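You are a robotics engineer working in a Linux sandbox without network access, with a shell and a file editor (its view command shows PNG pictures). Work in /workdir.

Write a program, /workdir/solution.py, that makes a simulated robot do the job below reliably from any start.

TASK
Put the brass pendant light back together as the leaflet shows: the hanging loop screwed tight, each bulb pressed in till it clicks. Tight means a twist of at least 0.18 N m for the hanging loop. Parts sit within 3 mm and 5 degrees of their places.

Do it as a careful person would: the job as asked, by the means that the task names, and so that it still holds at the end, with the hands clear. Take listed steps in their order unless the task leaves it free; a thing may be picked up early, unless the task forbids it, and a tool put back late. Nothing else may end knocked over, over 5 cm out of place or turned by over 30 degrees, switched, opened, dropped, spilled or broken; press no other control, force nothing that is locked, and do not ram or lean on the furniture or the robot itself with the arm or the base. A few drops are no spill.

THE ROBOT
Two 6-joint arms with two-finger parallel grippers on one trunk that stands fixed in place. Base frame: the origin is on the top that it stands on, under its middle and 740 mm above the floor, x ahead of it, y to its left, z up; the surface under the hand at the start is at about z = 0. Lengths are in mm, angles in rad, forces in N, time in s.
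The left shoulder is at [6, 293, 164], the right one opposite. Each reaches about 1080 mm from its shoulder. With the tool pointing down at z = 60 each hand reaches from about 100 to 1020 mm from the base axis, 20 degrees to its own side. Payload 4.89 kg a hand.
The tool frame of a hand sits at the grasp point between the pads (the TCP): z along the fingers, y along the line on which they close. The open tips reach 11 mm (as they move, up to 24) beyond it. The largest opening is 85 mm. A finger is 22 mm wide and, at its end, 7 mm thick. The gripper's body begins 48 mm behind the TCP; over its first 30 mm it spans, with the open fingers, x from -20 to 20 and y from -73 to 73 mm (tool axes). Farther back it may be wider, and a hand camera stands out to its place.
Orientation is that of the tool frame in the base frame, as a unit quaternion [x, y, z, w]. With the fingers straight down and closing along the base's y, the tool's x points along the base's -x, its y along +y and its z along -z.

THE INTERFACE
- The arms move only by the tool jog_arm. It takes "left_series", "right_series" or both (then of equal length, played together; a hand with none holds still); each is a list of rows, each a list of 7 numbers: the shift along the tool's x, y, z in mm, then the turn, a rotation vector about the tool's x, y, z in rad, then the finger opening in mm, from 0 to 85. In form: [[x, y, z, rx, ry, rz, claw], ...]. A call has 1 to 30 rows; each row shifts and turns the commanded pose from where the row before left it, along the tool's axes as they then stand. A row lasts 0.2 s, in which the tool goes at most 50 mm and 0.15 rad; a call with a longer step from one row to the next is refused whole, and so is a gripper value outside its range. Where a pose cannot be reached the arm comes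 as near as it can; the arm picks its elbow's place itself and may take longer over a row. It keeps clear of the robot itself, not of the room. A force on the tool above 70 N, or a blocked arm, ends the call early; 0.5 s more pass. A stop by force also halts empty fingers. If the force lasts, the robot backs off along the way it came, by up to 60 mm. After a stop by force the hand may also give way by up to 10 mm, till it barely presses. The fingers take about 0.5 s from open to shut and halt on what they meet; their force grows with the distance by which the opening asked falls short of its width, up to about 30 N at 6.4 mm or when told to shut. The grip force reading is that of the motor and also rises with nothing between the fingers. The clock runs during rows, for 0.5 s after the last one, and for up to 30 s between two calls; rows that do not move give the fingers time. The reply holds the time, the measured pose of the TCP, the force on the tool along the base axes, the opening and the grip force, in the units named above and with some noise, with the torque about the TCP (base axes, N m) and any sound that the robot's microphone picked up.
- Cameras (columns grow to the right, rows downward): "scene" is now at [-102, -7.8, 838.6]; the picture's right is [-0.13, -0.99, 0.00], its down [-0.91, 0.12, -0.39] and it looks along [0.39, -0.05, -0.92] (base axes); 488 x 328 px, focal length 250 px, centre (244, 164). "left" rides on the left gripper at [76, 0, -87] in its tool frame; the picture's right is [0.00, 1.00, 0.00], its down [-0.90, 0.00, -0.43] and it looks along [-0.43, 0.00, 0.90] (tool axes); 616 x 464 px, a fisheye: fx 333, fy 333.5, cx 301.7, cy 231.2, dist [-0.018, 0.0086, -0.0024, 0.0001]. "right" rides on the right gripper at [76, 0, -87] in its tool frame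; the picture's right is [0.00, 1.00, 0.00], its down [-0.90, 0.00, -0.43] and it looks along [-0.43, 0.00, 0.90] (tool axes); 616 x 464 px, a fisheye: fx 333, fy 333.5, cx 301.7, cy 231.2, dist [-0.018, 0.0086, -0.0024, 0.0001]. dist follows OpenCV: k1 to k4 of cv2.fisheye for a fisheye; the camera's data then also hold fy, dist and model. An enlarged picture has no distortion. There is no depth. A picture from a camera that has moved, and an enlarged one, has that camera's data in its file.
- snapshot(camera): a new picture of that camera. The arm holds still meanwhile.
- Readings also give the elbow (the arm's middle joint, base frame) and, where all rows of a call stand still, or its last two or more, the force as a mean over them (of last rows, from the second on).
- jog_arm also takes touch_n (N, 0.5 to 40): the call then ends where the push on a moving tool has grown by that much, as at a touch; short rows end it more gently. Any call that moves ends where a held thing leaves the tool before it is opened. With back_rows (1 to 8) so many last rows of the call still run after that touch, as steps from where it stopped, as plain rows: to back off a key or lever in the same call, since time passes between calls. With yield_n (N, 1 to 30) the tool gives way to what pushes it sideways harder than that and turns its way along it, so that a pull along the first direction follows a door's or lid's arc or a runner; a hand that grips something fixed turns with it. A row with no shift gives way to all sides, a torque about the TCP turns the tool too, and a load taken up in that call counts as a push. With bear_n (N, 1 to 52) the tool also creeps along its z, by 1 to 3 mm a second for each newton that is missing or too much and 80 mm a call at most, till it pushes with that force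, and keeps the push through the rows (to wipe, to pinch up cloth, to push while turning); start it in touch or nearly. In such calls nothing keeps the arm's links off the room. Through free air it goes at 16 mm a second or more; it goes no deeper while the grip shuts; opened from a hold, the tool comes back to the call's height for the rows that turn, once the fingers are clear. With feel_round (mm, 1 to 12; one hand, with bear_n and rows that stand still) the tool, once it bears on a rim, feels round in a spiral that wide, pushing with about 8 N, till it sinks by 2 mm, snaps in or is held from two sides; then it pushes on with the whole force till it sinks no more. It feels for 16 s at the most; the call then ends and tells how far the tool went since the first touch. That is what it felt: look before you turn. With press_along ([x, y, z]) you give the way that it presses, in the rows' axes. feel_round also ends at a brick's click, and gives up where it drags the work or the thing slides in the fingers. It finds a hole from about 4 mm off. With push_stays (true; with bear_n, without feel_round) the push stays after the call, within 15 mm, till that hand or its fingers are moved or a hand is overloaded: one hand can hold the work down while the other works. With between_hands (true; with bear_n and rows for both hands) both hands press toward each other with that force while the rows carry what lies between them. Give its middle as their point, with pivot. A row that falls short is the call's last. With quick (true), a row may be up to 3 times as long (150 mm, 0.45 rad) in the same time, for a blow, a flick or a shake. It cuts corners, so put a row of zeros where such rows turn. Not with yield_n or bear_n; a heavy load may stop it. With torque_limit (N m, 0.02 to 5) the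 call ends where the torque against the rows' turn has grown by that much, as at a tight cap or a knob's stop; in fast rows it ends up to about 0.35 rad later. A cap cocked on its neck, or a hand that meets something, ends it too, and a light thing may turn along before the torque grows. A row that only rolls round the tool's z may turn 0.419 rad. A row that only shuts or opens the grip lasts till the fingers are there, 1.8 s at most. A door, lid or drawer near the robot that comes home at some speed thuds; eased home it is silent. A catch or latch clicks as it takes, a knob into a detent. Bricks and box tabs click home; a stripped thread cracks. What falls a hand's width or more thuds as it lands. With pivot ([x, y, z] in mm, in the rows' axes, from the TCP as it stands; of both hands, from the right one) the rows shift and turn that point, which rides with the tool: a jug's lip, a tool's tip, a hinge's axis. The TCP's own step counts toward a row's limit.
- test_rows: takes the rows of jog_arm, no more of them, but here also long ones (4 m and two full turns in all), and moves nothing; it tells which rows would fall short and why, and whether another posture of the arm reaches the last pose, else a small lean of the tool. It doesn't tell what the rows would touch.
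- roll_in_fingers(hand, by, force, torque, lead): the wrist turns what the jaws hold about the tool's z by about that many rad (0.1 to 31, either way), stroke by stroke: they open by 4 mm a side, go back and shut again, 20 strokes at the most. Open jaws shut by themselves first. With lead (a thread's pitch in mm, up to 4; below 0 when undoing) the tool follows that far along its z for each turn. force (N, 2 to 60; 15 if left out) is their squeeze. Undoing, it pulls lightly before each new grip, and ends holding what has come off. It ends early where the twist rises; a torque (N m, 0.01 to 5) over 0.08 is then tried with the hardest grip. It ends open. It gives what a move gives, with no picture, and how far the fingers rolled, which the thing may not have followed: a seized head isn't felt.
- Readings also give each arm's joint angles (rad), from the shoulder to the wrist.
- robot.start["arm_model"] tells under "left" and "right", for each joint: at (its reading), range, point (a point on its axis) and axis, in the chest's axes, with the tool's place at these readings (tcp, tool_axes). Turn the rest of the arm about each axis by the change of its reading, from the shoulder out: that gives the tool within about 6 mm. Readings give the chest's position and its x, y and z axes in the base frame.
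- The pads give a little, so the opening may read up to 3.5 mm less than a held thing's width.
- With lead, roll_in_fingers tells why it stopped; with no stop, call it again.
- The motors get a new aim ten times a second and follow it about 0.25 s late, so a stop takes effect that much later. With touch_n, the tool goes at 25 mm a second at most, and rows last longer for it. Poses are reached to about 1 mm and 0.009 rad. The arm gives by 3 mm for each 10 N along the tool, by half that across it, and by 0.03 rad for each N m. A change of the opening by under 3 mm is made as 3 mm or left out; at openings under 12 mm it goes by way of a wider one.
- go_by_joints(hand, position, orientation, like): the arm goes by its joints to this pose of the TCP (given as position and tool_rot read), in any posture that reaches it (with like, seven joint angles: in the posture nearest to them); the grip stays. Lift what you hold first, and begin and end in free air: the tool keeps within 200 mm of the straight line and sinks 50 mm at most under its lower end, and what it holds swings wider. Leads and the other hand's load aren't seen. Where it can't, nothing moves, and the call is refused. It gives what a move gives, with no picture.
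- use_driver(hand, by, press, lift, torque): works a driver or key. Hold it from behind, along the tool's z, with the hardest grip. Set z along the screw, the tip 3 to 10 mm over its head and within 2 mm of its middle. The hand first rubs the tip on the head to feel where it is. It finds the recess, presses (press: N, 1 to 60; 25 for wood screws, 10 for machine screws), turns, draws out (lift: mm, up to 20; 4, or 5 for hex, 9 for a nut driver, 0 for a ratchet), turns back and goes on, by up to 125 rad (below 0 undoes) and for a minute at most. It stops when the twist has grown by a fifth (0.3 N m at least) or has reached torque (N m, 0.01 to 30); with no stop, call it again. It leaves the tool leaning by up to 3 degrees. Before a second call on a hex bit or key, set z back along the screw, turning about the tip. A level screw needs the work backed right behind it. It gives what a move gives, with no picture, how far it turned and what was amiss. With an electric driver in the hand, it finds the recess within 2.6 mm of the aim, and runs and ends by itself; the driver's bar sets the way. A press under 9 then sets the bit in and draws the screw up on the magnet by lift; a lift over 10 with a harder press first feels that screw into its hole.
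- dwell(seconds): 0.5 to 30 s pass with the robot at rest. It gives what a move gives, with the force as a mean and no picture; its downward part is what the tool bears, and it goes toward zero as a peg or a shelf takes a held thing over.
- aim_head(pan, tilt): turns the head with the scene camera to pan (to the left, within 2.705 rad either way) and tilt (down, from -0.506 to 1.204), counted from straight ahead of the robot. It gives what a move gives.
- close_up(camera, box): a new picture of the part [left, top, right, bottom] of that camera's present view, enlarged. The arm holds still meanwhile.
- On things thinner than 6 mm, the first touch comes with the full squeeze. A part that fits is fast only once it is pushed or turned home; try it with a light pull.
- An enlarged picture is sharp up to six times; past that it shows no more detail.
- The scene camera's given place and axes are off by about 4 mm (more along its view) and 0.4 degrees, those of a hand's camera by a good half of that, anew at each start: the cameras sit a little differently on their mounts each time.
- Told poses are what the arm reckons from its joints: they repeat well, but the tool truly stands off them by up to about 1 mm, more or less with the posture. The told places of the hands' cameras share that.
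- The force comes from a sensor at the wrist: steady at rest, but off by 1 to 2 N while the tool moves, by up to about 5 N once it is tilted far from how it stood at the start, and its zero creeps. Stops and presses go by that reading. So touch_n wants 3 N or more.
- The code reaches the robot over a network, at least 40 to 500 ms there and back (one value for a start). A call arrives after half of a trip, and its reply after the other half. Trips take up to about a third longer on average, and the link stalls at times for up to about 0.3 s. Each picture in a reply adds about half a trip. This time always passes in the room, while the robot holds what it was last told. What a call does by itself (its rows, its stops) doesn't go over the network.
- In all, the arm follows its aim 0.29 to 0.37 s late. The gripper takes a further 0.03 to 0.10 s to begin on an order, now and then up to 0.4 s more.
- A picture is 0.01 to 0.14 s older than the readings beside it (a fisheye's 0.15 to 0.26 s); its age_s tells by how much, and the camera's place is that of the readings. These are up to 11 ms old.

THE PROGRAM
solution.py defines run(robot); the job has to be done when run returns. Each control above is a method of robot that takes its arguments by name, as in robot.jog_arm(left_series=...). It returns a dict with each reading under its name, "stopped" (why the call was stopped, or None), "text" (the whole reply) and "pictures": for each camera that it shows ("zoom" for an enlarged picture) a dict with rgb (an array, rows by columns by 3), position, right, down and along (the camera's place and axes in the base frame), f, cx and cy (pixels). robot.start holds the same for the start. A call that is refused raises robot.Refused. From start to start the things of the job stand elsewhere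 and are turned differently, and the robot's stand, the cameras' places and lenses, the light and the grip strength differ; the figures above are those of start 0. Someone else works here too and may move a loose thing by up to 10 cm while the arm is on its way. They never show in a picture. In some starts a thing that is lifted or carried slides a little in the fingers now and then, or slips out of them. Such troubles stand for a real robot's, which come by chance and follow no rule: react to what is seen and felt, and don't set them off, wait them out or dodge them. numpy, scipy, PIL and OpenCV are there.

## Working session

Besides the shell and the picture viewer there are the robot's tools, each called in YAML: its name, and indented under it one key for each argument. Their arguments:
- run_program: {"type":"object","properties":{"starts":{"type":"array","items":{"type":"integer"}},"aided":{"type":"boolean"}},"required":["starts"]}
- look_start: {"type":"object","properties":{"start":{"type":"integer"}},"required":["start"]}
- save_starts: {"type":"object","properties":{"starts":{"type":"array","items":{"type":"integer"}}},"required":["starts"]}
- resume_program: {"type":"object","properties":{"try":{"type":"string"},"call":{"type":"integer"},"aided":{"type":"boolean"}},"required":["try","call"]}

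Start 0 reads:
time_s: 0.0
left_position: [463.2, 104.7, 388.6]
left_tool_rot: [0.0, 1.0, 0.0, 0.0]
left_contact_force: [0.0, 0.0, 0.0]
left_moment: [0.0, 0.0, 0.0]
left_width: 85.0
left_grasp_force: 0.1
left_joint angles: [0.398, 0.01, 0.0, 1.454, 1.464, 1.571, 0.398]
left_elbow: [61.1, 412.1, 589.1]
right_position: [535.0, -382.6, 415.7]
right_tool_rot: [0.001, 1.0, -0.001, 0.0]
right_contact_force: [0.0, 0.0, 0.0]
right_moment: [0.0, 0.0, 0.0]
right_width: 85.0
right_grasp_force: 0.1
right_joint angles: [-0.206, -0.066, 0.0, 1.457, 1.391, 1.573, -0.204]
right_elbow: [34.2, -407.0, 588.0]
chest position: [0.1, 0.0, 164.0]
chest axes: [[1.0, -0.0002, 0.0], [0.0002, 1.0, 0.0], [0.0, 0.0, 1.0]]
head pan, tilt: [-0.134, 1.171]
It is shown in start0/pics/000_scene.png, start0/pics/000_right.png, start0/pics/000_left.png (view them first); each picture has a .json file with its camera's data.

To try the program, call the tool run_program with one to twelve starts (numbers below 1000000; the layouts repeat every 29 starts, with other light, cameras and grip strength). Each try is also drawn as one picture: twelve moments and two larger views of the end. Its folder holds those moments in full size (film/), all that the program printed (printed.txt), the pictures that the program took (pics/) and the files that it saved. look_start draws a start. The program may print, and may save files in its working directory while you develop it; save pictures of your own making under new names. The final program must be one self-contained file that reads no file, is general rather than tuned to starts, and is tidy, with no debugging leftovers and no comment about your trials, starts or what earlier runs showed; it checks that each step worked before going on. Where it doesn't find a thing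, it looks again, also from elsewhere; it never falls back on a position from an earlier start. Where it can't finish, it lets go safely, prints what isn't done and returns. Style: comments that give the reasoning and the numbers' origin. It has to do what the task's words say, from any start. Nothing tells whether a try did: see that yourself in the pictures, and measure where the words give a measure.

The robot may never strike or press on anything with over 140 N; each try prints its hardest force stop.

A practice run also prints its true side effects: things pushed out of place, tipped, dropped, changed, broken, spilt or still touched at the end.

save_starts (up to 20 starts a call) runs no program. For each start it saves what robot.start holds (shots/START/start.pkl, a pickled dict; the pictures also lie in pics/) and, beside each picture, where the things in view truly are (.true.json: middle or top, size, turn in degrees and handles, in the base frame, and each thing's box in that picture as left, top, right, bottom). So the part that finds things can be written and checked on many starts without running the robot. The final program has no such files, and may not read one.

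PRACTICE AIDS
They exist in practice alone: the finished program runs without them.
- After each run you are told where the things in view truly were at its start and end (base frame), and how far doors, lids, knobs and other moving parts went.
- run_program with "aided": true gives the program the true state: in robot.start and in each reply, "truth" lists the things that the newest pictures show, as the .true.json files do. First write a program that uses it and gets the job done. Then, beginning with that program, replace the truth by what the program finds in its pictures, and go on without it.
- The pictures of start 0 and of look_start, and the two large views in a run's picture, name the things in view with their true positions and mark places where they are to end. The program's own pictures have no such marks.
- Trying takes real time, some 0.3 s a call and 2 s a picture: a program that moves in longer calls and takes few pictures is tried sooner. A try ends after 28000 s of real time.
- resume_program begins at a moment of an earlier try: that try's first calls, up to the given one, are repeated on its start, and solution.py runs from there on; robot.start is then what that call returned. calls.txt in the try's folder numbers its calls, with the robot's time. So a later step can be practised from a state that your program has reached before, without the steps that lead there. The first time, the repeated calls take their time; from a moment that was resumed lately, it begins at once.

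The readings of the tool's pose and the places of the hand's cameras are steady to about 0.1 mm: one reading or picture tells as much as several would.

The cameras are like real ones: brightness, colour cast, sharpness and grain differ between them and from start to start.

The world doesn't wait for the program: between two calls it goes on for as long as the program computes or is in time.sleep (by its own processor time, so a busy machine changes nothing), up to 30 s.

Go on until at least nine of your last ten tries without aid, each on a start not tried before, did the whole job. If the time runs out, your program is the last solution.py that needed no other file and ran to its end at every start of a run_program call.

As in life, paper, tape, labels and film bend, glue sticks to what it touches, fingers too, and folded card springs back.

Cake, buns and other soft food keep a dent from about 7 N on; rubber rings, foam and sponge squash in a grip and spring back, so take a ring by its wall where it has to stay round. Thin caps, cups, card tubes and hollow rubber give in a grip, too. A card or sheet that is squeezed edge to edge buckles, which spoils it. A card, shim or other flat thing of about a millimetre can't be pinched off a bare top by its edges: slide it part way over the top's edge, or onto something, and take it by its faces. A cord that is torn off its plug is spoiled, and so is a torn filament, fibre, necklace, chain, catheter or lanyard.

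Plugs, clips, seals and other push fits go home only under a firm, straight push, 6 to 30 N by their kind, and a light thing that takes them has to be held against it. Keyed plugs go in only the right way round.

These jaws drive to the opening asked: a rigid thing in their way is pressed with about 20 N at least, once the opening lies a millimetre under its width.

```bash
cd /workdir; ls -laR . | head -50; cat start0/pics/*.json; nproc; free -g; python3 -c "import cv2, scipy, numpy; print(cv2.__version__, scipy.__version__, numpy.__version__)"
```

```text
.:
total 16
drwxr-xr-x  4 agent agent 4096 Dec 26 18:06 .
drwxr-xr-x 22 root  root  4096 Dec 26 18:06 ..
drwxr-xr-x  2 agent agent 4096 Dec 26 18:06 pics
drwxr-xr-x  3 agent agent 4096 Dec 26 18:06 start0

./pics:
total 8
drwxr-xr-x 2 agent agent 4096 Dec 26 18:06 .
drwxr-xr-x 4 agent agent 4096 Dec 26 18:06 ..

./start0:
total 12
drwxr-xr-x 3 agent agent 4096 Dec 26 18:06 .
drwxr-xr-x 4 agent agent 4096 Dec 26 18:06 ..
drwxr-xr-x 2 agent agent 4096 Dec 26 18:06 pics

./start0/pics:
total 1140
drwxr-xr-x 2 agent agent   4096 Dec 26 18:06 .
drwxr-xr-x 3 agent agent   4096 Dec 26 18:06 ..
-rw-r--r-- 1 agent agent    267 Jan  1  1970 000_left.json
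-rw-r--r-- 1 agent agent 422637 Jan  1  1970 000_left.png
-rw-r--r-- 1 agent agent    270 Jan  1  1970 000_right.json
-rw-r--r-- 1 agent agent 428739 Jan  1  1970 000_right.png
-rw-r--r-- 1 agent agent    192 Jan  1  1970 000_scene.json
-rw-r--r-- 1 agent agent 289123 Jan  1  1970 000_scene.png
{"position": [387.0, 104.6, 475.4], "right": [-0.0014, 1.0, 0.0006], "down": [0.9026, 0.001, 0.4307], "along": [0.4307, 0.0011, -0.9026], "f": 333.0, "cx": 301.7, "cy": 231.2, "fy": 333.5, "dist": [-0.018, 0.0086, -0.0024, 0.0001], "model": "fisheye", "age_s": 0.229}{"position": [459.7, -381.7, 502.9], "right": [-0.0005, 1.0, -0.0011], "down": [0.9029, 0.001, 0.4299], "along": [0.4299, -0.0008, -0.9029], "f": 333.0, "cx": 301.7, "cy": 231.2, "fy": 333.5, "dist": [-0.018, 0.0086, -0.0024, 0.0001], "model": "fisheye", "age_s": 0.208}{"position": [-102.0, -7.8, 838.6], "right": [-0.1337, -0.991, 0.0], "down": [-0.913, 0.1232, -0.389], "along": [0.3855, -0.052, -0.9213], "f": 249.5, "cx": 244.0, "cy": 164.0, "age_s": 0.037}2
               total        used        free      shared  buff/cache   available
Mem:               3           0           3           0           0           3
Swap:              0           0           0
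4.12.0 1.16.1 2.3.5
```

View /workdir/start0/pics/000_scene.png

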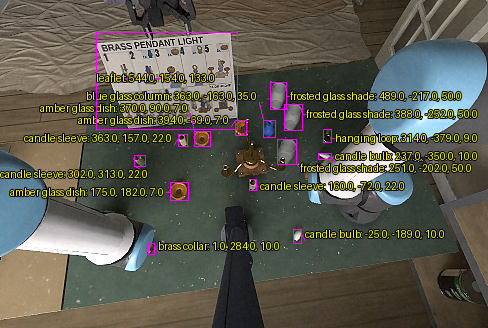

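View /workdir/start0/pics/000_right.png

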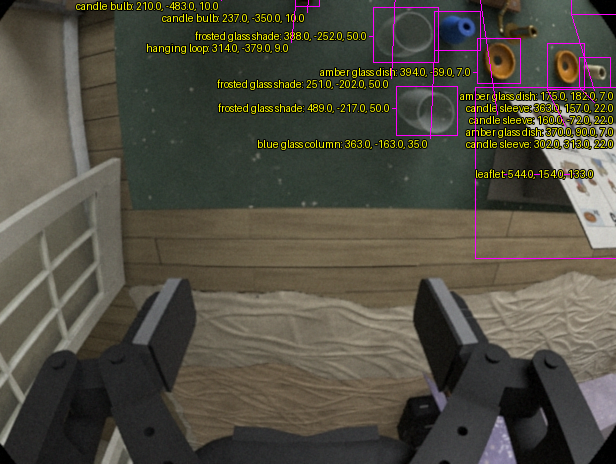

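View /workdir/start0/pics/000_left.png

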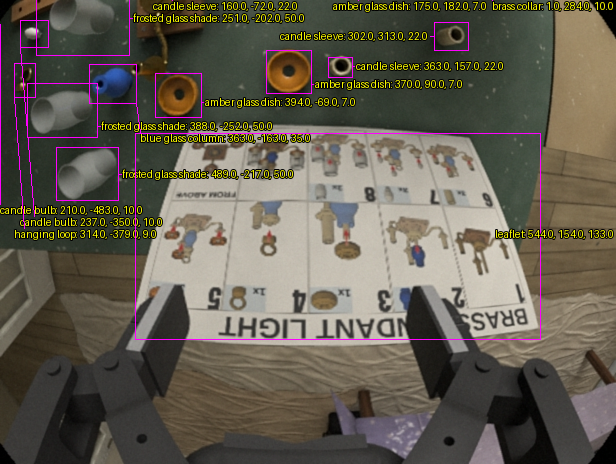

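save_starts:
  starts: [0,1,2,3,4,5,6,7,8,9,10,11,12,13,14]

```text
shots/0: start.pkl, pics/000_scene.true.json, pics/000_right.true.json, pics/000_left.true.json
shots/1: start.pkl, pics/000_scene.true.json, pics/000_right.true.json, pics/000_left.true.json
shots/2: start.pkl, pics/000_scene.true.json, pics/000_right.true.json, pics/000_left.true.json
shots/3: start.pkl, pics/000_scene.true.json, pics/000_right.true.json, pics/000_left.true.json
shots/4: start.pkl, pics/000_scene.true.json, pics/000_right.true.json, pics/000_left.true.json
shots/5: start.pkl, pics/000_scene.true.json, pics/000_right.true.json, pics/000_left.true.json
shots/6: start.pkl, pics/000_scene.true.json, pics/000_right.true.json, pics/000_left.true.json
shots/7: start.pkl, pics/000_scene.true.json, pics/000_right.true.json, pics/000_left.true.json
shots/8: start.pkl, pics/000_scene.true.json, pics/000_right.true.json, pics/000_left.true.json
shots/9: start.pkl, pics/000_scene.true.json, pics/000_right.true.json, pics/000_left.true.json
shots/10: start.pkl, pics/000_scene.true.json, pics/000_right.true.json, pics/000_left.true.json
shots/11: start.pkl, pics/000_scene.true.json, pics/000_right.true.json, pics/000_left.true.json
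shots/12: start.pkl, pics/000_scene.true.json, pics/000_right.true.json, pics/000_left.true.json
shots/13: start.pkl, pics/000_scene.true.json, pics/000_right.true.json, pics/000_left.true.json
shots/14: start.pkl, pics/000_scene.true.json, pics/000_right.true.json, pics/000_left.true.json
```

save_starts:
  starts: [15,16,17,18,19,20,21,22,23,24,25,26,27,28]

```text
shots/15: start.pkl, pics/000_scene.true.json, pics/000_right.true.json, pics/000_left.true.json
shots/16: start.pkl, pics/000_scene.true.json, pics/000_right.true.json, pics/000_left.true.json
shots/17: start.pkl, pics/000_scene.true.json, pics/000_right.true.json, pics/000_left.true.json
shots/18: start.pkl, pics/000_scene.true.json, pics/000_right.true.json, pics/000_left.true.json
shots/19: start.pkl, pics/000_scene.true.json, pics/000_right.true.json, pics/000_left.true.json
shots/20: start.pkl, pics/000_scene.true.json, pics/000_right.true.json, pics/000_left.true.json
shots/21: start.pkl, pics/000_scene.true.json, pics/000_right.true.json, pics/000_left.true.json
shots/22: start.pkl, pics/000_scene.true.json, pics/000_right.true.json, pics/000_left.true.json
shots/23: start.pkl, pics/000_scene.true.json, pics/000_right.true.json, pics/000_left.true.json
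shots/24: start.pkl, pics/000_scene.true.json, pics/000_right.true.json, pics/000_left.true.json
shots/25: start.pkl, pics/000_scene.true.json, pics/000_right.true.json, pics/000_left.true.json
shots/26: start.pkl, pics/000_scene.true.json, pics/000_right.true.json, pics/000_left.true.json
shots/27: start.pkl, pics/000_scene.true.json, pics/000_right.true.json, pics/000_left.true.json
shots/28: start.pkl, pics/000_scene.true.json, pics/000_right.true.json, pics/000_left.true.json
```

```bash
cd /workdir; ls -R shots/0; cat shots/0/pics/000_scene.true.json; python3 -c "
import pickle
d=pickle.load(open('shots/0/start.pkl','rb'))
for k,v in d.items():
    if k=='pictures':
        for c,p in v.items(): print(c,{a:(b if a!='rgb' else b.shape) for a,b in p.items()})
    else: print(k,repr(v))
"
```

```text
shots/0:
pics
start.pkl

shots/0/pics:
000_left.json
000_left.png
000_left.true.json
000_right.json
000_right.png
000_right.true.json
000_scene.json
000_scene.png
000_scene.true.json
{"time_s": 0.0, "things": [{"name": "amber glass dish", "centre": [175.0, 182.0, 7.0], "size": [58.0, 58.0, 14.0], "yaw": -167.0, "tilt": 0, "foot_top_z": [0.0, 14.0], "box": [170, 182, 188, 200]}, {"name": "candle sleeve", "centre": [363.0, 157.0, 22.0], "size": [24.0, 24.0, 44.0], "yaw": 113.0, "tilt": 0, "foot_top_z": [0.0, 45.0], "box": [178, 134, 187, 146]}, {"name": "frosted glass shade", "centre": [388.0, -252.0, 50.0], "size": [58.0, 58.0, 100.0], "yaw": 69.0, "tilt": 0, "foot_top_z": [0.0, 100.0], "box": [284, 104, 302, 130]}, {"name": "amber glass dish", "centre": [394.0, -69.0, 7.0], "size": [58.0, 58.0, 14.0], "yaw": -169.0, "tilt": 0, "foot_top_z": [0.0, 14.0], "box": [235, 120, 246, 135]}, {"name": "candle sleeve", "centre": [160.0, -72.0, 22.0], "size": [24.0, 24.0, 44.0], "yaw":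 37.0, "tilt": 0, "foot_top_z": [0.0, 45.0], "box": [249, 179, 256, 190]}, {"name": "frosted glass shade", "centre": [489.0, -217.0, 50.0], "size": [58.0, 58.0, 100.0], "yaw": 60.0, "tilt": 0, "foot_top_z": [0.0, 100.0], "box": [270, 82, 286, 109]}, {"name": "amber glass dish", "centre": [370.0, 90.0, 7.0], "size": [58.0, 58.0, 14.0], "yaw": 93.0, "tilt": 0, "foot_top_z": [0.0, 14.0], "box": [194, 131, 210, 146]}, {"name": "candle sleeve", "centre": [302.0, 313.0, 22.0], "size": [24.0, 24.0, 44.0], "yaw": 0.0, "tilt": 0, "foot_top_z": [0.0, 45.0], "box": [134, 155, 145, 166]}, {"name": "frosted glass shade", "centre": [251.0, -202.0, 50.0], "size": [58.0, 58.0, 100.0], "yaw": 109.0, "tilt": 0, "foot_top_z": [0.0, 100.0], "box": [277, 139, 296, 164]}, {"name": "blue glass column", "centre": [363.0, -163.0, 35.0], "size": [42.0, 42.0, 70.0], "yaw": -120.0, "tilt": 0, "foot_top_z": [0.0, 70.0], "box": [263, 120, 275, 137]}, {"name": "brass collar", "centre": [1.0, 284.0, 10.0], "size": [35.0, 35.0, 20.0], "yaw": -93.0, "tilt": 0, "foot_top_z": [0.0, 20.0], "box": [148, 243, 154, 254]}, {"name": "candle bulb", "centre": [210.0, -483.0, 10.0], "size": [19.0, 19.0, 47.0], "yaw": -15.0, "tilt": 90, "foot_top_z": [0.0, 19.0]}, {"name": "candle bulb", "centre": [237.0, -350.0, 10.0], "size": [19.0, 19.0, 47.0], "yaw": 65.0, "tilt": 90, "foot_top_z": [0.0, 19.0], "box": [318, 153, 331, 159]}, {"name": "candle bulb", "centre": [-25.0, -189.0, 10.0], "size": [19.0, 19.0, 47.0], "yaw": 143.0, "tilt": 90, "foot_top_z": [0.0, 19.0], "box": [293, 229, 301, 243]}, {"name": "hanging loop", "centre": [314.0, -379.0, 9.0], "size": [34.0, 26.0, 48.0], "yaw": -99.0, "tilt": 107, "foot_top_z": [-11.0, 28.0], "box": [323, 129, 331, 142]}, {"name": "leaflet", "centre": [544.0, 154.0, 133.0], "size":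 [420.0, 193.0, 265.0], "yaw": -91.0, "tilt": 0, "foot_top_z": [0.0, 265.0], "box": [96, 32, 237, 129]}]}stopped None
text 'time_s: 0.0\nleft_position: [463.2, 104.7, 388.6]\nleft_tool_rot: [0.0, 1.0, 0.0, 0.0]\nleft_contact_force: [0.0, 0.0, 0.0]\nleft_moment: [0.0, 0.0, 0.0]\nleft_width: 85.0\nleft_grasp_force: 0.1\nleft_joint angles: [0.398, 0.01, 0.0, 1.454, 1.464, 1.571, 0.398]\nleft_elbow: [61.1, 412.1, 589.1]\nright_position: [535.0, -382.6, 415.7]\nright_tool_rot: [0.001, 1.0, -0.001, 0.0]\nright_contact_force: [0.0, 0.0, 0.0]\nright_moment: [0.0, 0.0, 0.0]\nright_width: 85.0\nright_grasp_force: 0.1\nright_joint angles: [-0.206, -0.066, 0.0, 1.457, 1.391, 1.573, -0.204]\nright_elbow: [34.2, -407.0, 588.0]\nchest position: [0.1, 0.0, 164.0]\nchest axes: [[1.0, -0.0002, 0.0], [0.0002, 1.0, 0.0], [0.0, 0.0, 1.0]]\nhead pan, tilt: [-0.134, 1.171]'
time_s 0.0
left_position [463.2, 104.7, 388.6]
left_tool_rot [0.0, 1.0, 0.0, 0.0]
left_contact_force [0.0, 0.0, 0.0]
left_moment [0.0, 0.0, 0.0]
left_width 85.0
left_grasp_force 0.1
left_joint angles [0.398, 0.01, 0.0, 1.454, 1.464, 1.571, 0.398]
left_elbow [61.1, 412.1, 589.1]
right_position [535.0, -382.6, 415.7]
right_tool_rot [0.001, 1.0, -0.001, 0.0]
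right_contact_force [0.0, 0.0, 0.0]
right_moment [0.0, 0.0, 0.0]
right_width 85.0
right_grasp_force 0.1
right_joint angles [-0.206, -0.066, 0.0, 1.457, 1.391, 1.573, -0.204]
right_elbow [34.2, -407.0, 588.0]
chest position [0.1, 0.0, 164.0]
chest axes [[1.0, -0.0002, 0.0], [0.0002, 1.0, 0.0], [0.0, 0.0, 1.0]]
head pan, tilt [-0.134, 1.171]
scene {'position': array([-102. ,   -7.8,  838.6]), 'right': array([-0.1337, -0.991 ,  0.    ]), 'down': array([-0.913 ,  0.1232, -0.389 ]), 'along': array([ 0.3855, -0.052 , -0.9213]), 'f': 249.5, 'cx': 244.0, 'cy': 164.0, 'age_s': 0.037, 'rgb': (328, 488, 3)}
right {'position': array([ 459.7, -381.7,  502.9]), 'right': array([-5.0e-04,  1.0e+00, -1.1e-03]), 'down': array([0.9029, 0.001 , 0.4299]), 'along': array([ 4.299e-01, -8.000e-04, -9.029e-01]), 'f': 333.0, 'cx': 301.7, 'cy': 231.2, 'fy': 333.5, 'dist': array([-0.018 ,  0.0086, -0.0024,  0.0001]), 'model': 'fisheye', 'age_s': 0.208, 'rgb': (464, 616, 3)}
left {'position': array([387. , 104.6, 475.4]), 'right': array([-1.4e-03,  1.0e+00,  6.0e-04]), 'down': array([0.9026, 0.001 , 0.4307]), 'along': array([ 0.4307,  0.0011, -0.9026]), 'f': 333.0, 'cx': 301.7, 'cy': 231.2, 'fy': 333.5, 'dist': array([-0.018 ,  0.0086, -0.0024,  0.0001]), 'model': 'fisheye', 'age_s': 0.229, 'rgb': (464, 616, 3)}
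arm_model {'left': {'at': [0.39846, 0.00977, 0.0, 1.45421, 1.46381, 1.57115, 0.39863], 'range': [[-2.96706, 2.96706], [-1.65806, 1.95477], [0.0, 0.0], [0.03491, 2.86234], [-1.15192, 4.76475], [-2.96706, 2.96706], [-3.05433, 3.05433]], 'point': [[60.0, 420.0, 0.0], [6.5, 292.8, 0.0], [6.5, 292.8, 0.0], [61.1, 411.9, 425.0], [420.3, 260.7, 466.8], [371.1, 143.7, 466.8], [463.2, 104.9, 366.8]], 'axis': [[0.0, 0.0, -1.0], [0.388, 0.9217, 0.0], [0.0, 0.0, 0.0], [0.388, 0.9217, 0.0], [-0.388, -0.9217, 0.0], [0.9217, -0.388, 0.0], [-0.0001, -0.0003, 1.0]], 'slides': [False, False, False, False, False, False, False], 'tcp': [463.2, 104.9, 224.8], 'tool_axes': [[-1.0, -0.0001, -0.0001], [-0.0001, 1.0, 0.0003], [0.0001, 0.0003, -1.0]]}, 'right': {'at': [-0.20525, -0.06632, 0.0, 1.45805, 1.39138, 1.57254, -0.20438], 'range': [[-2.96706, 2.96706], [-1.65806, 1.95477], [0.0, 0.0], [0.03491, 2.86234], [-1.15192, 4.76475], [-2.96706, 2.96706], [-3.05433, 3.05433]], 'point': [[60.0, -420.0, 0.0], [88.1, -284.9, 0.0], [88.1, -284.9, 0.0], [33.8, -407.4, 424.1], [411.4, -486.0, 493.9], [437.3, -361.7, 493.9], [535.2, -382.2, 393.9]], 'axis': [[0.0, 0.0, 1.0], [0.2038, 0.979, 0.0], [0.0, 0.0, 0.0], [0.2038, 0.979, 0.0], [-0.2038, -0.979, 0.0], [-0.979, 0.2038, 0.0003], [-0.0007, -0.0017, -1.0]], 'slides': [False, False, False, False, False, False, False], 'tcp': [535.1, -382.5, 251.9], 'tool_axes': [[-1.0, 0.0009, 0.0007], [0.0009, 1.0, -0.0017], [-0.0007, -0.0017, -1.0]]}}
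```

```bash
cd /workdir; python3 -c "
import cv2, numpy as np
for k in range(3):
    ims=[cv2.imread(f'shots/{i}/pics/000_scene.png') for i in range(k*12,min(29,k*12+12))]
    ims=[cv2.resize(i,(488,328)) for i in ims]
    while len(ims)<12: ims.append(np.zeros_like(ims[0]))
    cv2.imwrite(f'/tmp/m{k}.png',np.vstack([np.hstack(ims[r*3:r*3+3]) for r in range(4)]))
"
python3 -c "
import json,pickle
for s in range(29):
    th={}
    for c in ['scene','left','right']:
        for t in json.load(open(f'/workdir/shots/{s}/pics/000_{c}.true.json'))['things']:
            th[(t['name'],tuple(t['centre']))]=t
    d=pickle.load(open(f'/workdir/shots/{s}/start.pkl','rb'))
    print('---',s,d['left_position'],d['right_position'],d['chest position'],d['head pan, tilt'],d['pictures']['scene']['position'],d['pictures']['scene']['f'],d['pictures']['scene']['rgb'].shape,d['pictures']['left']['f'],d['pictures']['left']['rgb'].shape)
    if s<6:
      for k in sorted(th): t=th[k]; print('   ',t['name'],t['centre'],t['size'],t['yaw'],t['tilt'],t['foot_top_z'])
"
```

```text
--- 0 [463.2, 104.7, 388.6] [535.0, -382.6, 415.7] [0.1, 0.0, 164.0] [-0.134, 1.171] [-102.    -7.8  838.6] 249.5 (328, 488, 3) 333.0 (464, 616, 3)
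    amber glass dish [175.0, 182.0, 7.0] [58.0, 58.0, 14.0] -167.0 0 [0.0, 14.0]
    amber glass dish [370.0, 90.0, 7.0] [58.0, 58.0, 14.0] 93.0 0 [0.0, 14.0]
    amber glass dish [394.0, -69.0, 7.0] [58.0, 58.0, 14.0] -169.0 0 [0.0, 14.0]
    blue glass column [363.0, -163.0, 35.0] [42.0, 42.0, 70.0] -120.0 0 [0.0, 70.0]
    brass collar [1.0, 284.0, 10.0] [35.0, 35.0, 20.0] -93.0 0 [0.0, 20.0]
    candle bulb [-25.0, -189.0, 10.0] [19.0, 19.0, 47.0] 143.0 90 [0.0, 19.0]
    candle bulb [210.0, -483.0, 10.0] [19.0, 19.0, 47.0] -15.0 90 [0.0, 19.0]
    candle bulb [237.0, -350.0, 10.0] [19.0, 19.0, 47.0] 65.0 90 [0.0, 19.0]
    candle sleeve [160.0, -72.0, 22.0] [24.0, 24.0, 44.0] 37.0 0 [0.0, 45.0]
    candle sleeve [302.0, 313.0, 22.0] [24.0, 24.0, 44.0] 0.0 0 [0.0, 45.0]
    candle sleeve [363.0, 157.0, 22.0] [24.0, 24.0, 44.0] 113.0 0 [0.0, 45.0]
    frosted glass shade [251.0, -202.0, 50.0] [58.0, 58.0, 100.0] 109.0 0 [0.0, 100.0]
    frosted glass shade [388.0, -252.0, 50.0] [58.0, 58.0, 100.0] 69.0 0 [0.0, 100.0]
    frosted glass shade [489.0, -217.0, 50.0] [58.0, 58.0, 100.0] 60.0 0 [0.0, 100.0]
    hanging loop [314.0, -379.0, 9.0] [34.0, 26.0, 48.0] -99.0 107 [-11.0, 28.0]
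    leaflet [544.0, 154.0, 133.0] [420.0, 193.0, 265.0] -91.0 0 [0.0, 265.0]
--- 1 [595.1, 470.3, 338.2] [543.7, -136.8, 345.2] [0.1, -0.2, 163.8] [-0.155, 1.127] [-99.   -9.5 841.4] 219.5 (328, 488, 3) 333.0 (464, 616, 3)
    amber glass dish [244.0, -140.0, 7.0] [58.0, 58.0, 14.0] -117.0 0 [0.0, 14.0]
    amber glass dish [253.0, 397.0, 7.0] [58.0, 58.0, 14.0] 176.0 0 [0.0, 14.0]
    amber glass dish [328.0, 224.0, 7.0] [58.0, 58.0, 14.0] -9.0 0 [0.0, 14.0]
    blue glass column [282.0, 132.0, 35.0] [42.0, 42.0, 70.0] -157.0 0 [0.0, 70.0]
    brass collar [180.0, 55.0, 10.0] [35.0, 35.0, 20.0] 32.0 0 [0.0, 20.0]
    candle bulb [199.0, 118.0, 10.0] [19.0, 19.0, 47.0] -132.0 90 [0.0, 19.0]
    candle bulb [500.0, -229.0, 10.0] [19.0, 19.0, 47.0] 172.0 90 [0.0, 19.0]
    candle sleeve [86.0, 81.0, 22.0] [24.0, 24.0, 44.0] 144.0 0 [0.0, 45.0]
    candle sleeve [363.0, -16.0, 22.0] [24.0, 24.0, 44.0] 19.0 0 [0.0, 45.0]
    candle sleeve [363.0, 50.0, 22.0] [24.0, 24.0, 44.0] 178.0 0 [0.0, 45.0]
    frosted glass shade [218.0, -441.0, 50.0] [58.0, 58.0, 100.0] 107.0 0 [0.0, 100.0]
    frosted glass shade [405.0, -195.0, 50.0] [58.0, 58.0, 100.0] 22.0 0 [0.0, 100.0]
    frosted glass shade [499.0, -309.0, 50.0] [58.0, 58.0, 100.0] -29.0 0 [0.0, 100.0]
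    hanging loop [283.0, 9.0, 9.0] [34.0, 26.0, 48.0] -61.0 107 [-11.0, 28.0]
    leaflet [492.0, 292.0, 133.0] [420.0, 193.0, 265.0] -90.0 0 [0.0, 265.0]
--- 2 [521.7, 206.5, 414.8] [503.0, -247.4, 353.8] [-0.0, 0.0, 163.9] [0.0, 1.096] [-9.600e+01  1.000e-01  8.434e+02] 214.6 (328, 488, 3) 333.0 (464, 616, 3)
    amber glass dish [174.0, 298.0, 7.0] [58.0, 58.0, 14.0] -130.0 0 [0.0, 14.0]
    amber glass dish [305.0, 34.0, 7.0] [58.0, 58.0, 14.0] 72.0 0 [0.0, 14.0]
    amber glass dish [400.0, 167.0, 7.0] [58.0, 58.0, 14.0] 2.0 0 [0.0, 14.0]
    blue glass column [491.0, -230.0, 35.0] [42.0, 42.0, 70.0] 152.0 0 [0.0, 70.0]
    brass collar [440.0, -101.0, 10.0] [35.0, 35.0, 20.0] 69.0 0 [0.0, 20.0]
    candle bulb [108.0, -134.0, 10.0] [19.0, 19.0, 47.0] -85.0 90 [0.0, 19.0]
    candle bulb [281.0, -230.0, 10.0] [19.0, 19.0, 47.0] 116.0 90 [0.0, 19.0]
    candle bulb [368.0, -511.0, 10.0] [19.0, 19.0, 47.0] -11.0 90 [0.0, 19.0]
    candle sleeve [301.0, -43.0, 22.0] [24.0, 24.0, 44.0] -59.0 0 [0.0, 45.0]
    candle sleeve [323.0, 185.0, 22.0] [24.0, 24.0, 44.0] -77.0 0 [0.0, 45.0]
    candle sleeve [432.0, 43.0, 22.0] [24.0, 24.0, 44.0] -12.0 0 [0.0, 45.0]
    frosted glass shade [317.0, -398.0, 50.0] [58.0, 58.0, 100.0] 63.0 0 [0.0, 100.0]
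    frosted glass shade [446.0, -330.0, 50.0] [58.0, 58.0, 100.0] 69.0 0 [0.0, 100.0]
    frosted glass shade [537.0, -144.0, 50.0] [58.0, 58.0, 100.0] 74.0 0 [0.0, 100.0]
    hanging loop [407.0, -175.0, 9.0] [34.0, 26.0, 48.0] -139.0 107 [-11.0, 28.0]
    leaflet [599.0, 170.0, 133.0] [420.0, 193.0, 265.0] -90.0 0 [0.0, 265.0]
--- 3 [390.2, 488.4, 374.0] [388.6, 5.3, 361.8] [-0.1, -0.1, 163.9] [0.115, 1.119] [-98.1   7.2 841.8] 242.6 (328, 488, 3) 333.0 (464, 616, 3)
    amber glass dish [169.0, 105.0, 7.0] [58.0, 58.0, 14.0] -180.0 0 [0.0, 14.0]
    amber glass dish [299.0, 422.0, 7.0] [58.0, 58.0, 14.0] 152.0 0 [0.0, 14.0]
    amber glass dish [362.0, 287.0, 7.0] [58.0, 58.0, 14.0] -60.0 0 [0.0, 14.0]
    blue glass column [220.0, 11.0, 35.0] [42.0, 42.0, 70.0] 117.0 0 [0.0, 70.0]
    brass collar [262.0, 226.0, 10.0] [35.0, 35.0, 20.0] 130.0 0 [0.0, 20.0]
    candle bulb [139.0, -276.0, 10.0] [19.0, 19.0, 47.0] -116.0 90 [0.0, 19.0]
    candle bulb [142.0, -130.0, 10.0] [19.0, 19.0, 47.0] -130.0 90 [0.0, 19.0]
    candle bulb [487.0, -260.0, 10.0] [19.0, 19.0, 47.0] -8.0 90 [0.0, 19.0]
    candle sleeve [229.0, 291.0, 22.0] [24.0, 24.0, 44.0] 32.0 0 [0.0, 45.0]
    candle sleeve [344.0, 215.0, 22.0] [24.0, 24.0, 44.0] -4.0 0 [0.0, 45.0]
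    candle sleeve [456.0, 438.0, 22.0] [24.0, 24.0, 44.0] -147.0 0 [0.0, 45.0]
    frosted glass shade [333.0, -329.0, 50.0] [58.0, 58.0, 100.0] 85.0 0 [0.0, 100.0]
    frosted glass shade [415.0, 22.0, 50.0] [58.0, 58.0, 100.0] -159.0 0 [0.0, 100.0]
    frosted glass shade [421.0, -80.0, 50.0] [58.0, 58.0, 100.0] 109.0 0 [0.0, 100.0]
    hanging loop [143.0, -75.0, 9.0] [34.0, 26.0, 48.0] 64.0 107 [-11.0, 28.0]
    leaflet [596.0, 404.0, 133.0] [420.0, 193.0, 265.0] -89.0 0 [0.0, 265.0]
--- 4 [464.0, 101.3, 372.9] [523.0, -385.9, 365.7] [-0.0, -0.1, 164.0] [-0.278, 1.122] [-100.3  -17.   841.7] 229.9 (328, 488, 3) 333.0 (464, 616, 3)
    amber glass dish [94.0, -78.0, 7.0] [58.0, 58.0, 14.0] 118.0 0 [0.0, 14.0]
    amber glass dish [169.0, 284.0, 7.0] [58.0, 58.0, 14.0] 87.0 0 [0.0, 14.0]
    amber glass dish [373.0, 4.0, 7.0] [58.0, 58.0, 14.0] 173.0 0 [0.0, 14.0]
    blue glass column [386.0, -99.0, 35.0] [42.0, 42.0, 70.0] 123.0 0 [0.0, 70.0]
    brass collar [168.0, 141.0, 10.0] [35.0, 35.0, 20.0] -136.0 0 [0.0, 20.0]
    candle bulb [164.0, -264.0, 10.0] [19.0, 19.0, 47.0] -180.0 90 [0.0, 19.0]
    candle bulb [209.0, -85.0, 10.0] [19.0, 19.0, 47.0] -73.0 90 [0.0, 19.0]
    candle bulb [454.0, -563.0, 10.0] [19.0, 19.0, 47.0] 71.0 90 [0.0, 19.0]
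    candle sleeve [263.0, 197.0, 22.0] [24.0, 24.0, 44.0] 116.0 0 [0.0, 45.0]
    candle sleeve [367.0, 114.0, 22.0] [24.0, 24.0, 44.0] -58.0 0 [0.0, 45.0]
    candle sleeve [425.0, -256.0, 22.0] [24.0, 24.0, 44.0] -70.0 0 [0.0, 45.0]
    frosted glass shade [175.0, -557.0, 50.0] [58.0, 58.0, 100.0] 14.0 0 [0.0, 100.0]
    frosted glass shade [297.0, -292.0, 50.0] [58.0, 58.0, 100.0] -91.0 0 [0.0, 100.0]
    frosted glass shade [429.0, -415.0, 50.0] [58.0, 58.0, 100.0] -73.0 0 [0.0, 100.0]
    hanging loop [127.0, -160.0, 9.0] [34.0, 26.0, 48.0] 80.0 107 [-11.0, 28.0]
    leaflet [578.0, 174.0, 133.0] [420.0, 193.0, 265.0] -93.0 0 [0.0, 265.0]
--- 5 [552.6, 422.6, 335.2] [547.7, -120.4, 348.9] [0.2, 0.1, 163.9] [0.037, 1.162] [-100.9    2.2  839.1] 208.5 (328, 488, 3) 333.0 (464, 616, 3)
    amber glass dish [79.0, 117.0, 7.0] [58.0, 58.0, 14.0] 115.0 0 [0.0, 14.0]
    amber glass dish [138.0, 275.0, 7.0] [58.0, 58.0, 14.0] 80.0 0 [0.0, 14.0]
    amber glass dish [331.0, 206.0, 7.0] [58.0, 58.0, 14.0] 112.0 0 [0.0, 14.0]
    blue glass column [295.0, 38.0, 35.0] [42.0, 42.0, 70.0] -63.0 0 [0.0, 70.0]
    brass collar [464.0, -50.0, 10.0] [35.0, 35.0, 20.0] -152.0 0 [0.0, 20.0]
    candle bulb [39.0, -253.0, 10.0] [19.0, 19.0, 47.0] 167.0 90 [0.0, 19.0]
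    candle bulb [341.0, -168.0, 10.0] [19.0, 19.0, 47.0] -139.0 90 [0.0, 19.0]
    candle bulb [594.0, -298.0, 10.0] [19.0, 19.0, 47.0] 141.0 90 [0.0, 19.0]
    candle sleeve [228.0, 235.0, 22.0] [24.0, 24.0, 44.0] -153.0 0 [0.0, 45.0]
    candle sleeve [250.0, 326.0, 22.0] [24.0, 24.0, 44.0] 72.0 0 [0.0, 45.0]
    candle sleeve [406.0, -72.0, 22.0] [24.0, 24.0, 44.0] -41.0 0 [0.0, 45.0]
    frosted glass shade [260.0, -169.0, 50.0] [58.0, 58.0, 100.0] -104.0 0 [0.0, 100.0]
    frosted glass shade [267.0, -333.0, 50.0] [58.0, 58.0, 100.0] 60.0 0 [0.0, 100.0]
    frosted glass shade [449.0, -150.0, 50.0] [58.0, 58.0, 100.0] 65.0 0 [0.0, 100.0]
    hanging loop [155.0, -82.0, 9.0] [34.0, 26.0, 48.0] 71.0 107 [-11.0, 28.0]
    leaflet [487.0, 275.0, 133.0] [420.0, 193.0, 265.0] -90.0 0 [0.0, 265.0]
--- 6 [546.9, 352.0, 348.4] [519.8, -211.3, 341.6] [-0.0, 0.1, 163.9] [-0.086, 1.143] [-99.6  -5.1 840.3] 224.6 (328, 488, 3) 333.0 (464, 616, 3)
--- 7 [542.3, 411.6, 325.5] [530.9, -181.8, 337.0] [0.1, 0.1, 163.9] [-0.08, 1.11] [-97.2  -5.1 842.4] 241.4 (328, 488, 3) 333.0 (464, 616, 3)
--- 8 [439.9, 593.8, 315.8] [473.7, 25.8, 398.5] [-0.1, -0.0, 164.0] [0.295, 1.127] [-101.    18.   841.3] 219.3 (328, 488, 3) 333.0 (464, 616, 3)
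--- 9 [549.3, 339.1, 326.8] [513.5, -282.0, 327.5] [0.1, 0.0, 164.1] [0.014, 1.136] [-9.890e+01  8.000e-01  8.408e+02] 244.0 (328, 488, 3) 333.0 (464, 616, 3)
--- 10 [384.4, 464.2, 380.9] [384.1, 54.6, 412.4] [-0.1, 0.0, 163.9] [0.03, 1.079] [-94.9   1.9 844.3] 237.1 (328, 488, 3) 333.0 (464, 616, 3)
--- 11 [508.9, 236.0, 419.0] [536.8, -256.0, 410.6] [0.1, 0.0, 163.9] [-0.246, 1.082] [-97.1 -15.9 844.2] 213.5 (328, 488, 3) 333.0 (464, 616, 3)
--- 12 [394.5, 506.4, 311.3] [386.4, 41.5, 415.3] [0.0, 0.0, 164.0] [0.192, 1.164] [-102.1   11.3  839.1] 246.4 (328, 488, 3) 333.0 (464, 616, 3)
--- 13 [472.9, 301.8, 319.2] [462.3, -109.3, 398.6] [0.0, 0.3, 163.9] [0.068, 1.14] [-99.3   4.2 840.6] 236.3 (328, 488, 3) 333.0 (464, 616, 3)
--- 14 [426.1, 460.8, 385.8] [474.6, -16.6, 396.9] [-0.0, -0.0, 163.9] [0.072, 1.063] [-94.    4.7 845.4] 206.5 (328, 488, 3) 333.0 (464, 616, 3)
--- 15 [465.2, 93.8, 382.8] [510.4, -232.1, 382.4] [-0.2, -0.1, 164.0] [-0.178, 1.141] [-100.3  -10.8  840.4] 215.8 (328, 488, 3) 333.0 (464, 616, 3)
--- 16 [509.4, 582.8, 384.1] [560.7, 20.6, 328.1] [0.1, 0.2, 164.1] [0.284, 1.11] [-99.5  17.6 842.4] 198.9 (328, 488, 3) 333.0 (464, 616, 3)
--- 17 [556.9, 69.7, 332.3] [524.7, -449.3, 354.7] [0.0, -0.0, 164.0] [-0.044, 1.082] [-95.2  -2.9 844.2] 245.4 (328, 488, 3) 333.0 (464, 616, 3)
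--- 18 [506.0, 242.6, 336.2] [498.8, -256.4, 328.1] [-0.0, -0.1, 164.0] [-0.199, 1.056] [-94.6 -13.1 845.9] 217.7 (328, 488, 3) 333.0 (464, 616, 3)
--- 19 [532.8, 175.8, 392.2] [552.3, -228.2, 378.0] [0.1, -0.1, 164.0] [-0.131, 1.105] [-97.2  -8.2 842.8] 230.6 (328, 488, 3) 333.0 (464, 616, 3)
--- 20 [451.5, 332.1, 395.1] [558.4, -57.9, 375.3] [-0.1, -0.0, 164.1] [-0.021, 1.126] [-98.1  -1.3 841.5] 185.2 (328, 488, 3) 333.0 (464, 616, 3)
--- 21 [422.1, 502.0, 371.1] [383.0, 63.6, 409.6] [0.1, 0.0, 163.9] [0.257, 1.082] [-97.1  16.5 844.2] 212.8 (328, 488, 3) 333.0 (464, 616, 3)
--- 22 [520.4, 443.4, 396.1] [467.2, -82.8, 396.3] [0.0, -0.0, 164.1] [-0.087, 1.093] [-96.1  -5.6 843.4] 247.3 (328, 488, 3) 333.0 (464, 616, 3)
--- 23 [408.0, 552.2, 353.3] [560.8, 1.7, 311.7] [-0.2, -0.2, 164.0] [0.269, 1.105] [-99.   16.9 842.7] 193.4 (328, 488, 3) 333.0 (464, 616, 3)
--- 24 [458.6, 522.1, 334.3] [388.3, 10.7, 373.4] [-0.1, -0.0, 164.1] [0.129, 1.143] [-99.9   7.8 840.4] 212.4 (328, 488, 3) 333.0 (464, 616, 3)
--- 25 [544.7, 447.0, 349.7] [465.3, -93.8, 409.6] [0.0, 0.2, 163.9] [0.068, 1.161] [-100.8    4.1  839.3] 207.8 (328, 488, 3) 333.0 (464, 616, 3)
--- 26 [511.8, 230.6, 394.2] [620.0, -305.4, 322.5] [0.1, 0.1, 164.0] [-0.045, 1.161] [-100.7   -2.7  839.3] 243.8 (328, 488, 3) 333.0 (464, 616, 3)
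--- 27 [560.7, 579.0, 320.4] [383.6, 58.3, 377.5] [-0.1, 0.0, 163.9] [0.091, 1.127] [-98.5   5.6 841.3] 217.9 (328, 488, 3) 333.0 (464, 616, 3)
--- 28 [567.2, 350.8, 353.8] [545.9, -129.6, 362.1] [-0.1, -0.0, 164.0] [0.126, 1.154] [-100.6    7.5  839.7] 207.5 (328, 488, 3) 333.0 (464, 616, 3)
```

View /tmp/m0.png

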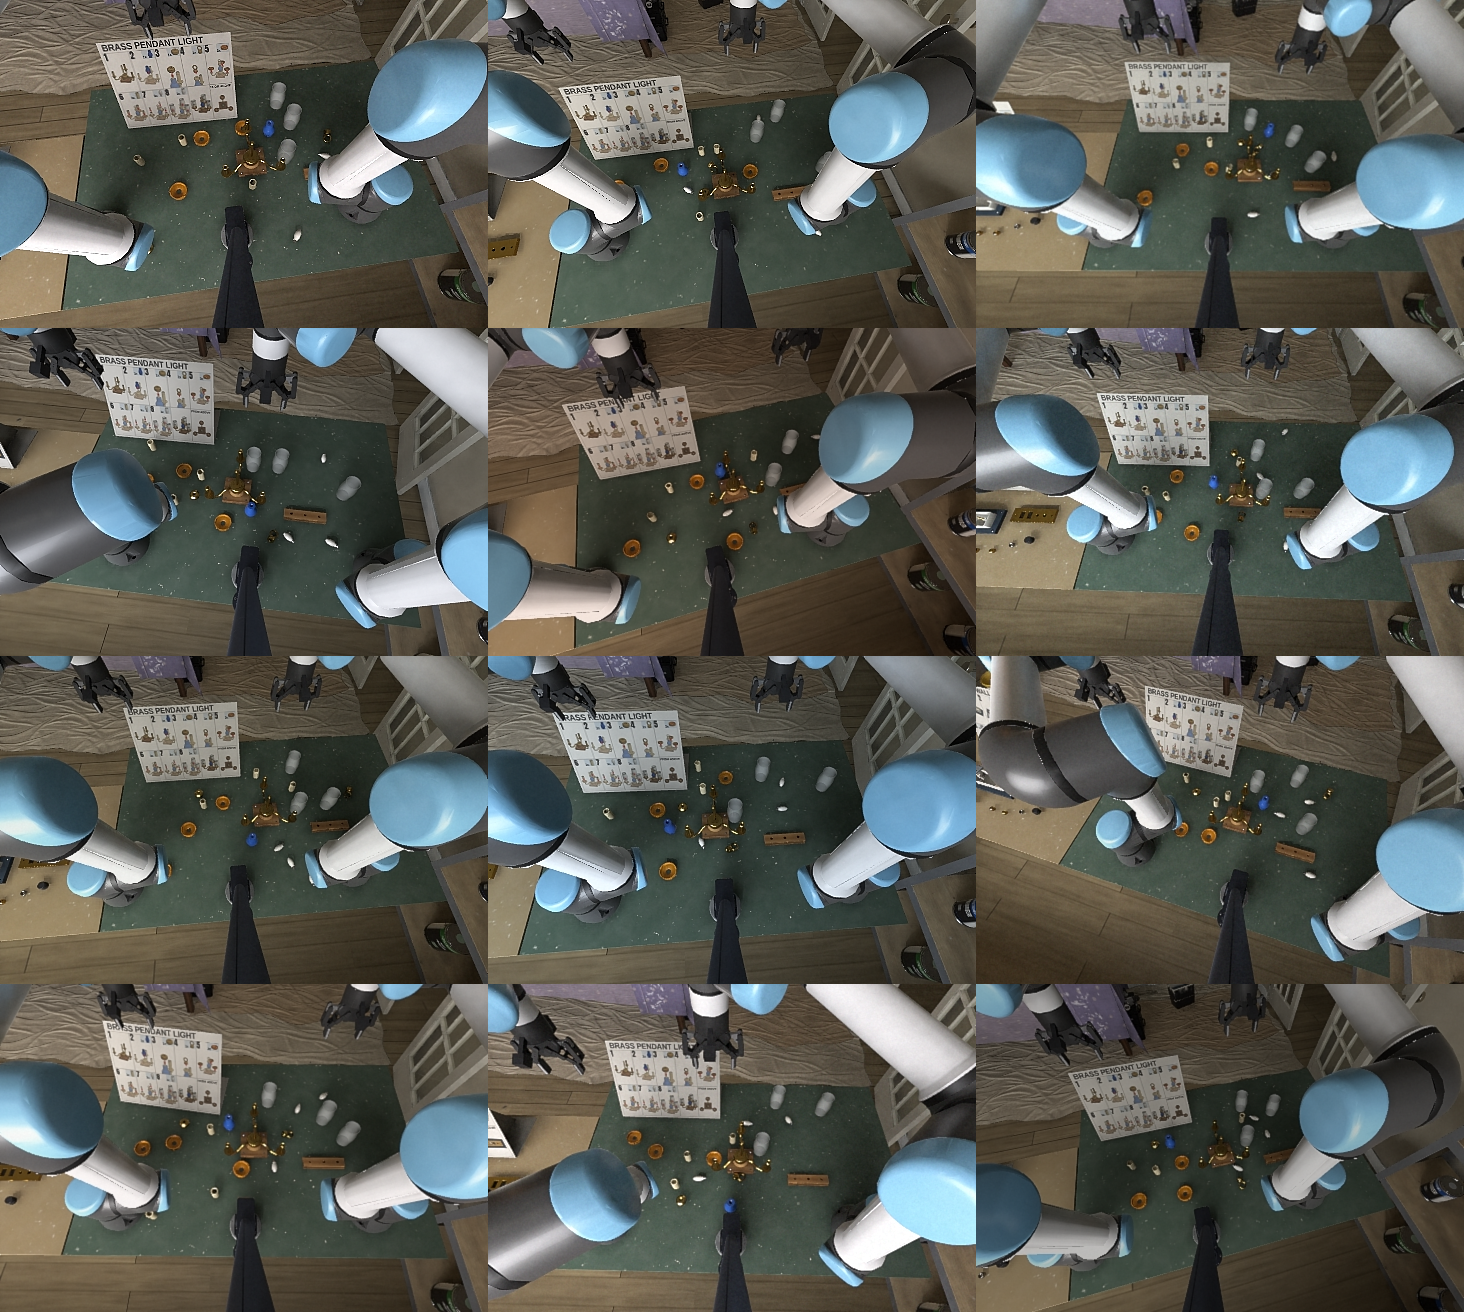

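```bash
cd /workdir; cat > solution.py <<'EOF'
import numpy as np
def run(robot):
    print(dir(robot))
    r=robot.close_up(camera="scene", box=[90,25,245,135])
    print(r["text"]); print({k:v for k,v in r["pictures"]["zoom"].items() if k!='rgb'}, r["pictures"]["zoom"]["rgb"].shape)
    r=robot.close_up(camera="scene", box=[95,45,170,95])
    r=robot.close_up(camera="scene", box=[165,45,240,95])
    r=robot.close_up(camera="scene", box=[110,85,185,135])
    r=robot.close_up(camera="scene", box=[170,80,245,130])
    r=robot.close_up(camera="scene", box=[205,120,295,190])
    r=robot.close_up(camera="left", box=[140,120,350,340])
    print(r["text"]); print({k:v for k,v in r["pictures"]["zoom"].items() if k!='rgb'}, r["pictures"]["zoom"]["rgb"].shape)
    r=robot.close_up(camera="left", box=[330,120,550,340])
    print(robot.start.get("truth"))
EOF
```

```text
(no output)
```

run_program:
  starts: [9]
  aided: true

```text
start 9: the program ran to its end; ended at 4 s after 8 calls; force stops 0; side effects: none; picture: runs/003_start9/film.png
truly, at the start (base frame, mm): amber glass dish middle [305.0, 274.0, 7.0], turned 113.0 degrees; candle sleeve middle [109.0, 105.0, 22.0], turned -97.0 degrees; frosted glass shade middle [324.0, -373.0, 50.0], turned 162.0 degrees; amber glass dish middle [201.0, 16.0, 7.0], turned 45.0 degrees; candle sleeve middle [35.0, 310.0, 22.0], turned -49.0 degrees; frosted glass shade middle [414.0, -305.0, 50.0], turned -5.0 degrees; amber glass dish middle [280.0, 389.0, 7.0], turned 47.0 degrees; candle sleeve middle [357.0, 135.0, 22.0], turned 28.0 degrees; frosted glass shade middle [497.0, -89.0, 50.0], turned 61.0 degrees; blue glass column middle [381.0, 66.0, 35.0], turned -72.0 degrees; brass collar middle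 [391.0, 244.0, 10.0], turned 118.0 degrees; candle bulb middle [213.0, -104.0, 10.0], turned 0.0 degrees; candle bulb middle [464.0, -211.0, 10.0], turned -24.0 degrees; candle bulb middle [529.0, -324.0, 10.0], turned -49.0 degrees; hanging loop middle [345.0, -164.0, 9.0], turned 6.0 degrees; leaflet middle [562.0, 300.0, 133.0], turned -99.0 degrees
truly, at the end (base frame, mm): amber glass dish middle [305.0, 274.0, 7.0], turned 113.0 degrees; candle sleeve middle [109.0, 105.0, 22.0], turned -97.0 degrees; frosted glass shade middle [324.0, -373.0, 50.0], turned 162.0 degrees; amber glass dish middle [201.0, 16.0, 7.0], turned 45.0 degrees; candle sleeve middle [35.0, 310.0, 22.0], turned -49.0 degrees; frosted glass shade middle [414.0, -305.0, 50.0], turned -5.0 degrees; amber glass dish middle [280.0, 389.0, 7.0], turned 47.0 degrees; candle sleeve middle [357.0, 135.0, 22.0], turned 28.0 degrees; frosted glass shade middle [497.0, -89.0, 50.0], turned 61.0 degrees; blue glass column middle [381.0, 66.0, 35.0], turned -72.0 degrees; brass collar middle [391.0, 244.0, 10.0], turned 118.0 degrees; candle bulb middle [213.0, -104.0, 10.0], turned 0.0 degrees; candle bulb middle [464.0, -211.0, 10.0], turned -24.0 degrees; candle bulb middle [529.0, -324.0, 10.0], turned -49.0 degrees; hanging loop middle [345.0, -164.0, 9.0], turned 6.0 degrees; leaflet middle [562.0, 300.0, 133.0], turned -99.0 degrees
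': array([473.3, 339.7, 413.8]), 'right': array([-1.e-03,  1.e+00, -2.e-04]), 'down': array([9.023e-01, 9.000e-04, 4.309e-01]), 'along': array([ 4.309e-01,  2.000e-04, -9.023e-01]), 'f': 818.8, 'cx': 472.4, 'cy': 311.5, 'age_s': 0.178} (616, 616, 3)
[{'name': 'amber glass dish', 'centre': [305.0, 274.0, 7.0], 'size': [58.0, 58.0, 14.0], 'yaw': 113.0, 'tilt': 0, 'foot_top_z': [0.0, 14.0]}, {'name': 'candle sleeve', 'centre': [109.0, 105.0, 22.0], 'size': [24.0, 24.0, 44.0], 'yaw': -97.0, 'tilt': 0, 'foot_top_z': [0.0, 45.0]}, {'name': 'frosted glass shade', 'centre': [324.0, -373.0, 50.0], 'size': [58.0, 58.0, 100.0], 'yaw': 162.0, 'tilt': 0, 'foot_top_z': [0.0, 100.0]}, {'name': 'amber glass dish', 'centre': [201.0, 16.0, 7.0], 'size': [58.0, 58.0, 14.0], 'yaw': 45.0, 'tilt': 0, 'foot_top_z': [0.0, 14.0]}, {'name': 'candle sleeve', 'centre': [35.0, 310.0, 22.0], 'size': [24.0, 24.0, 44.0], 'yaw': -49.0, 'tilt': 0, 'foot_top_z': [0.0, 45.0]}, {'name': 'frosted glass shade', 'centre': [414.0, -305.0, 50.0], 'size': [58.0, 58.0, 100.0], 'yaw': -5.0, 'tilt': 0, 'foot_top_z': [0.0, 100.0]}, {'name': 'amber glass dish', 'centre': [280.0, 389.0, 7.0], 'size': [58.0, 58.0, 14.0], 'yaw': 47.0, 'tilt': 0, 'foot_top_z': [0.0, 14.0]}, {'name': 'candle sleeve', 'centre': [357.0, 135.0, 22.0], 'size': [24.0, 24.0, 44.0], 'yaw': 28.0, 'tilt': 0, 'foot_top_z': [0.0, 45.0]}, {'name': 'frosted glass shade', 'centre': [497.0, -89.0, 50.0], 'size': [58.0, 58.0, 100.0], 'yaw': 61.0, 'tilt': 0, 'foot_top_z': [0.0, 100.0]}, {'name': 'blue glass column', 'centre': [381.0, 66.0, 35.0], 'size': [42.0, 42.0, 70.0], 'yaw': -72.0, 'tilt': 0, 'foot_top_z': [0.0, 70.0]}, {'name': 'brass collar', 'centre': [391.0, 244.0, 10.0], 'size': [35.0, 35.0, 20.0], 'yaw': 118.0, 'tilt': 0, 'foot_top_z': [0.0, 20.0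]}, {'name': 'candle bulb', 'centre': [213.0, -104.0, 10.0], 'size': [19.0, 19.0, 47.0], 'yaw': 0.0, 'tilt': 90, 'foot_top_z': [0.0, 19.0]}, {'name': 'candle bulb', 'centre': [464.0, -211.0, 10.0], 'size': [19.0, 19.0, 47.0], 'yaw': -24.0, 'tilt': 90, 'foot_top_z': [0.0, 19.0]}, {'name': 'candle bulb', 'centre': [529.0, -324.0, 10.0], 'size': [19.0, 19.0, 47.0], 'yaw': -49.0, 'tilt': 90, 'foot_top_z': [0.0, 19.0]}, {'name': 'hanging loop', 'centre': [345.0, -164.0, 9.0], 'size': [34.0, 26.0, 48.0], 'yaw': 6.0, 'tilt': 107, 'foot_top_z': [-11.0, 28.0]}, {'name': 'leaflet', 'centre': [562.0, 300.0, 133.0], 'size': [420.0, 193.0, 265.0], 'yaw': -99.0, 'tilt': 0, 'foot_top_z': [0.0, 265.0]}]
```

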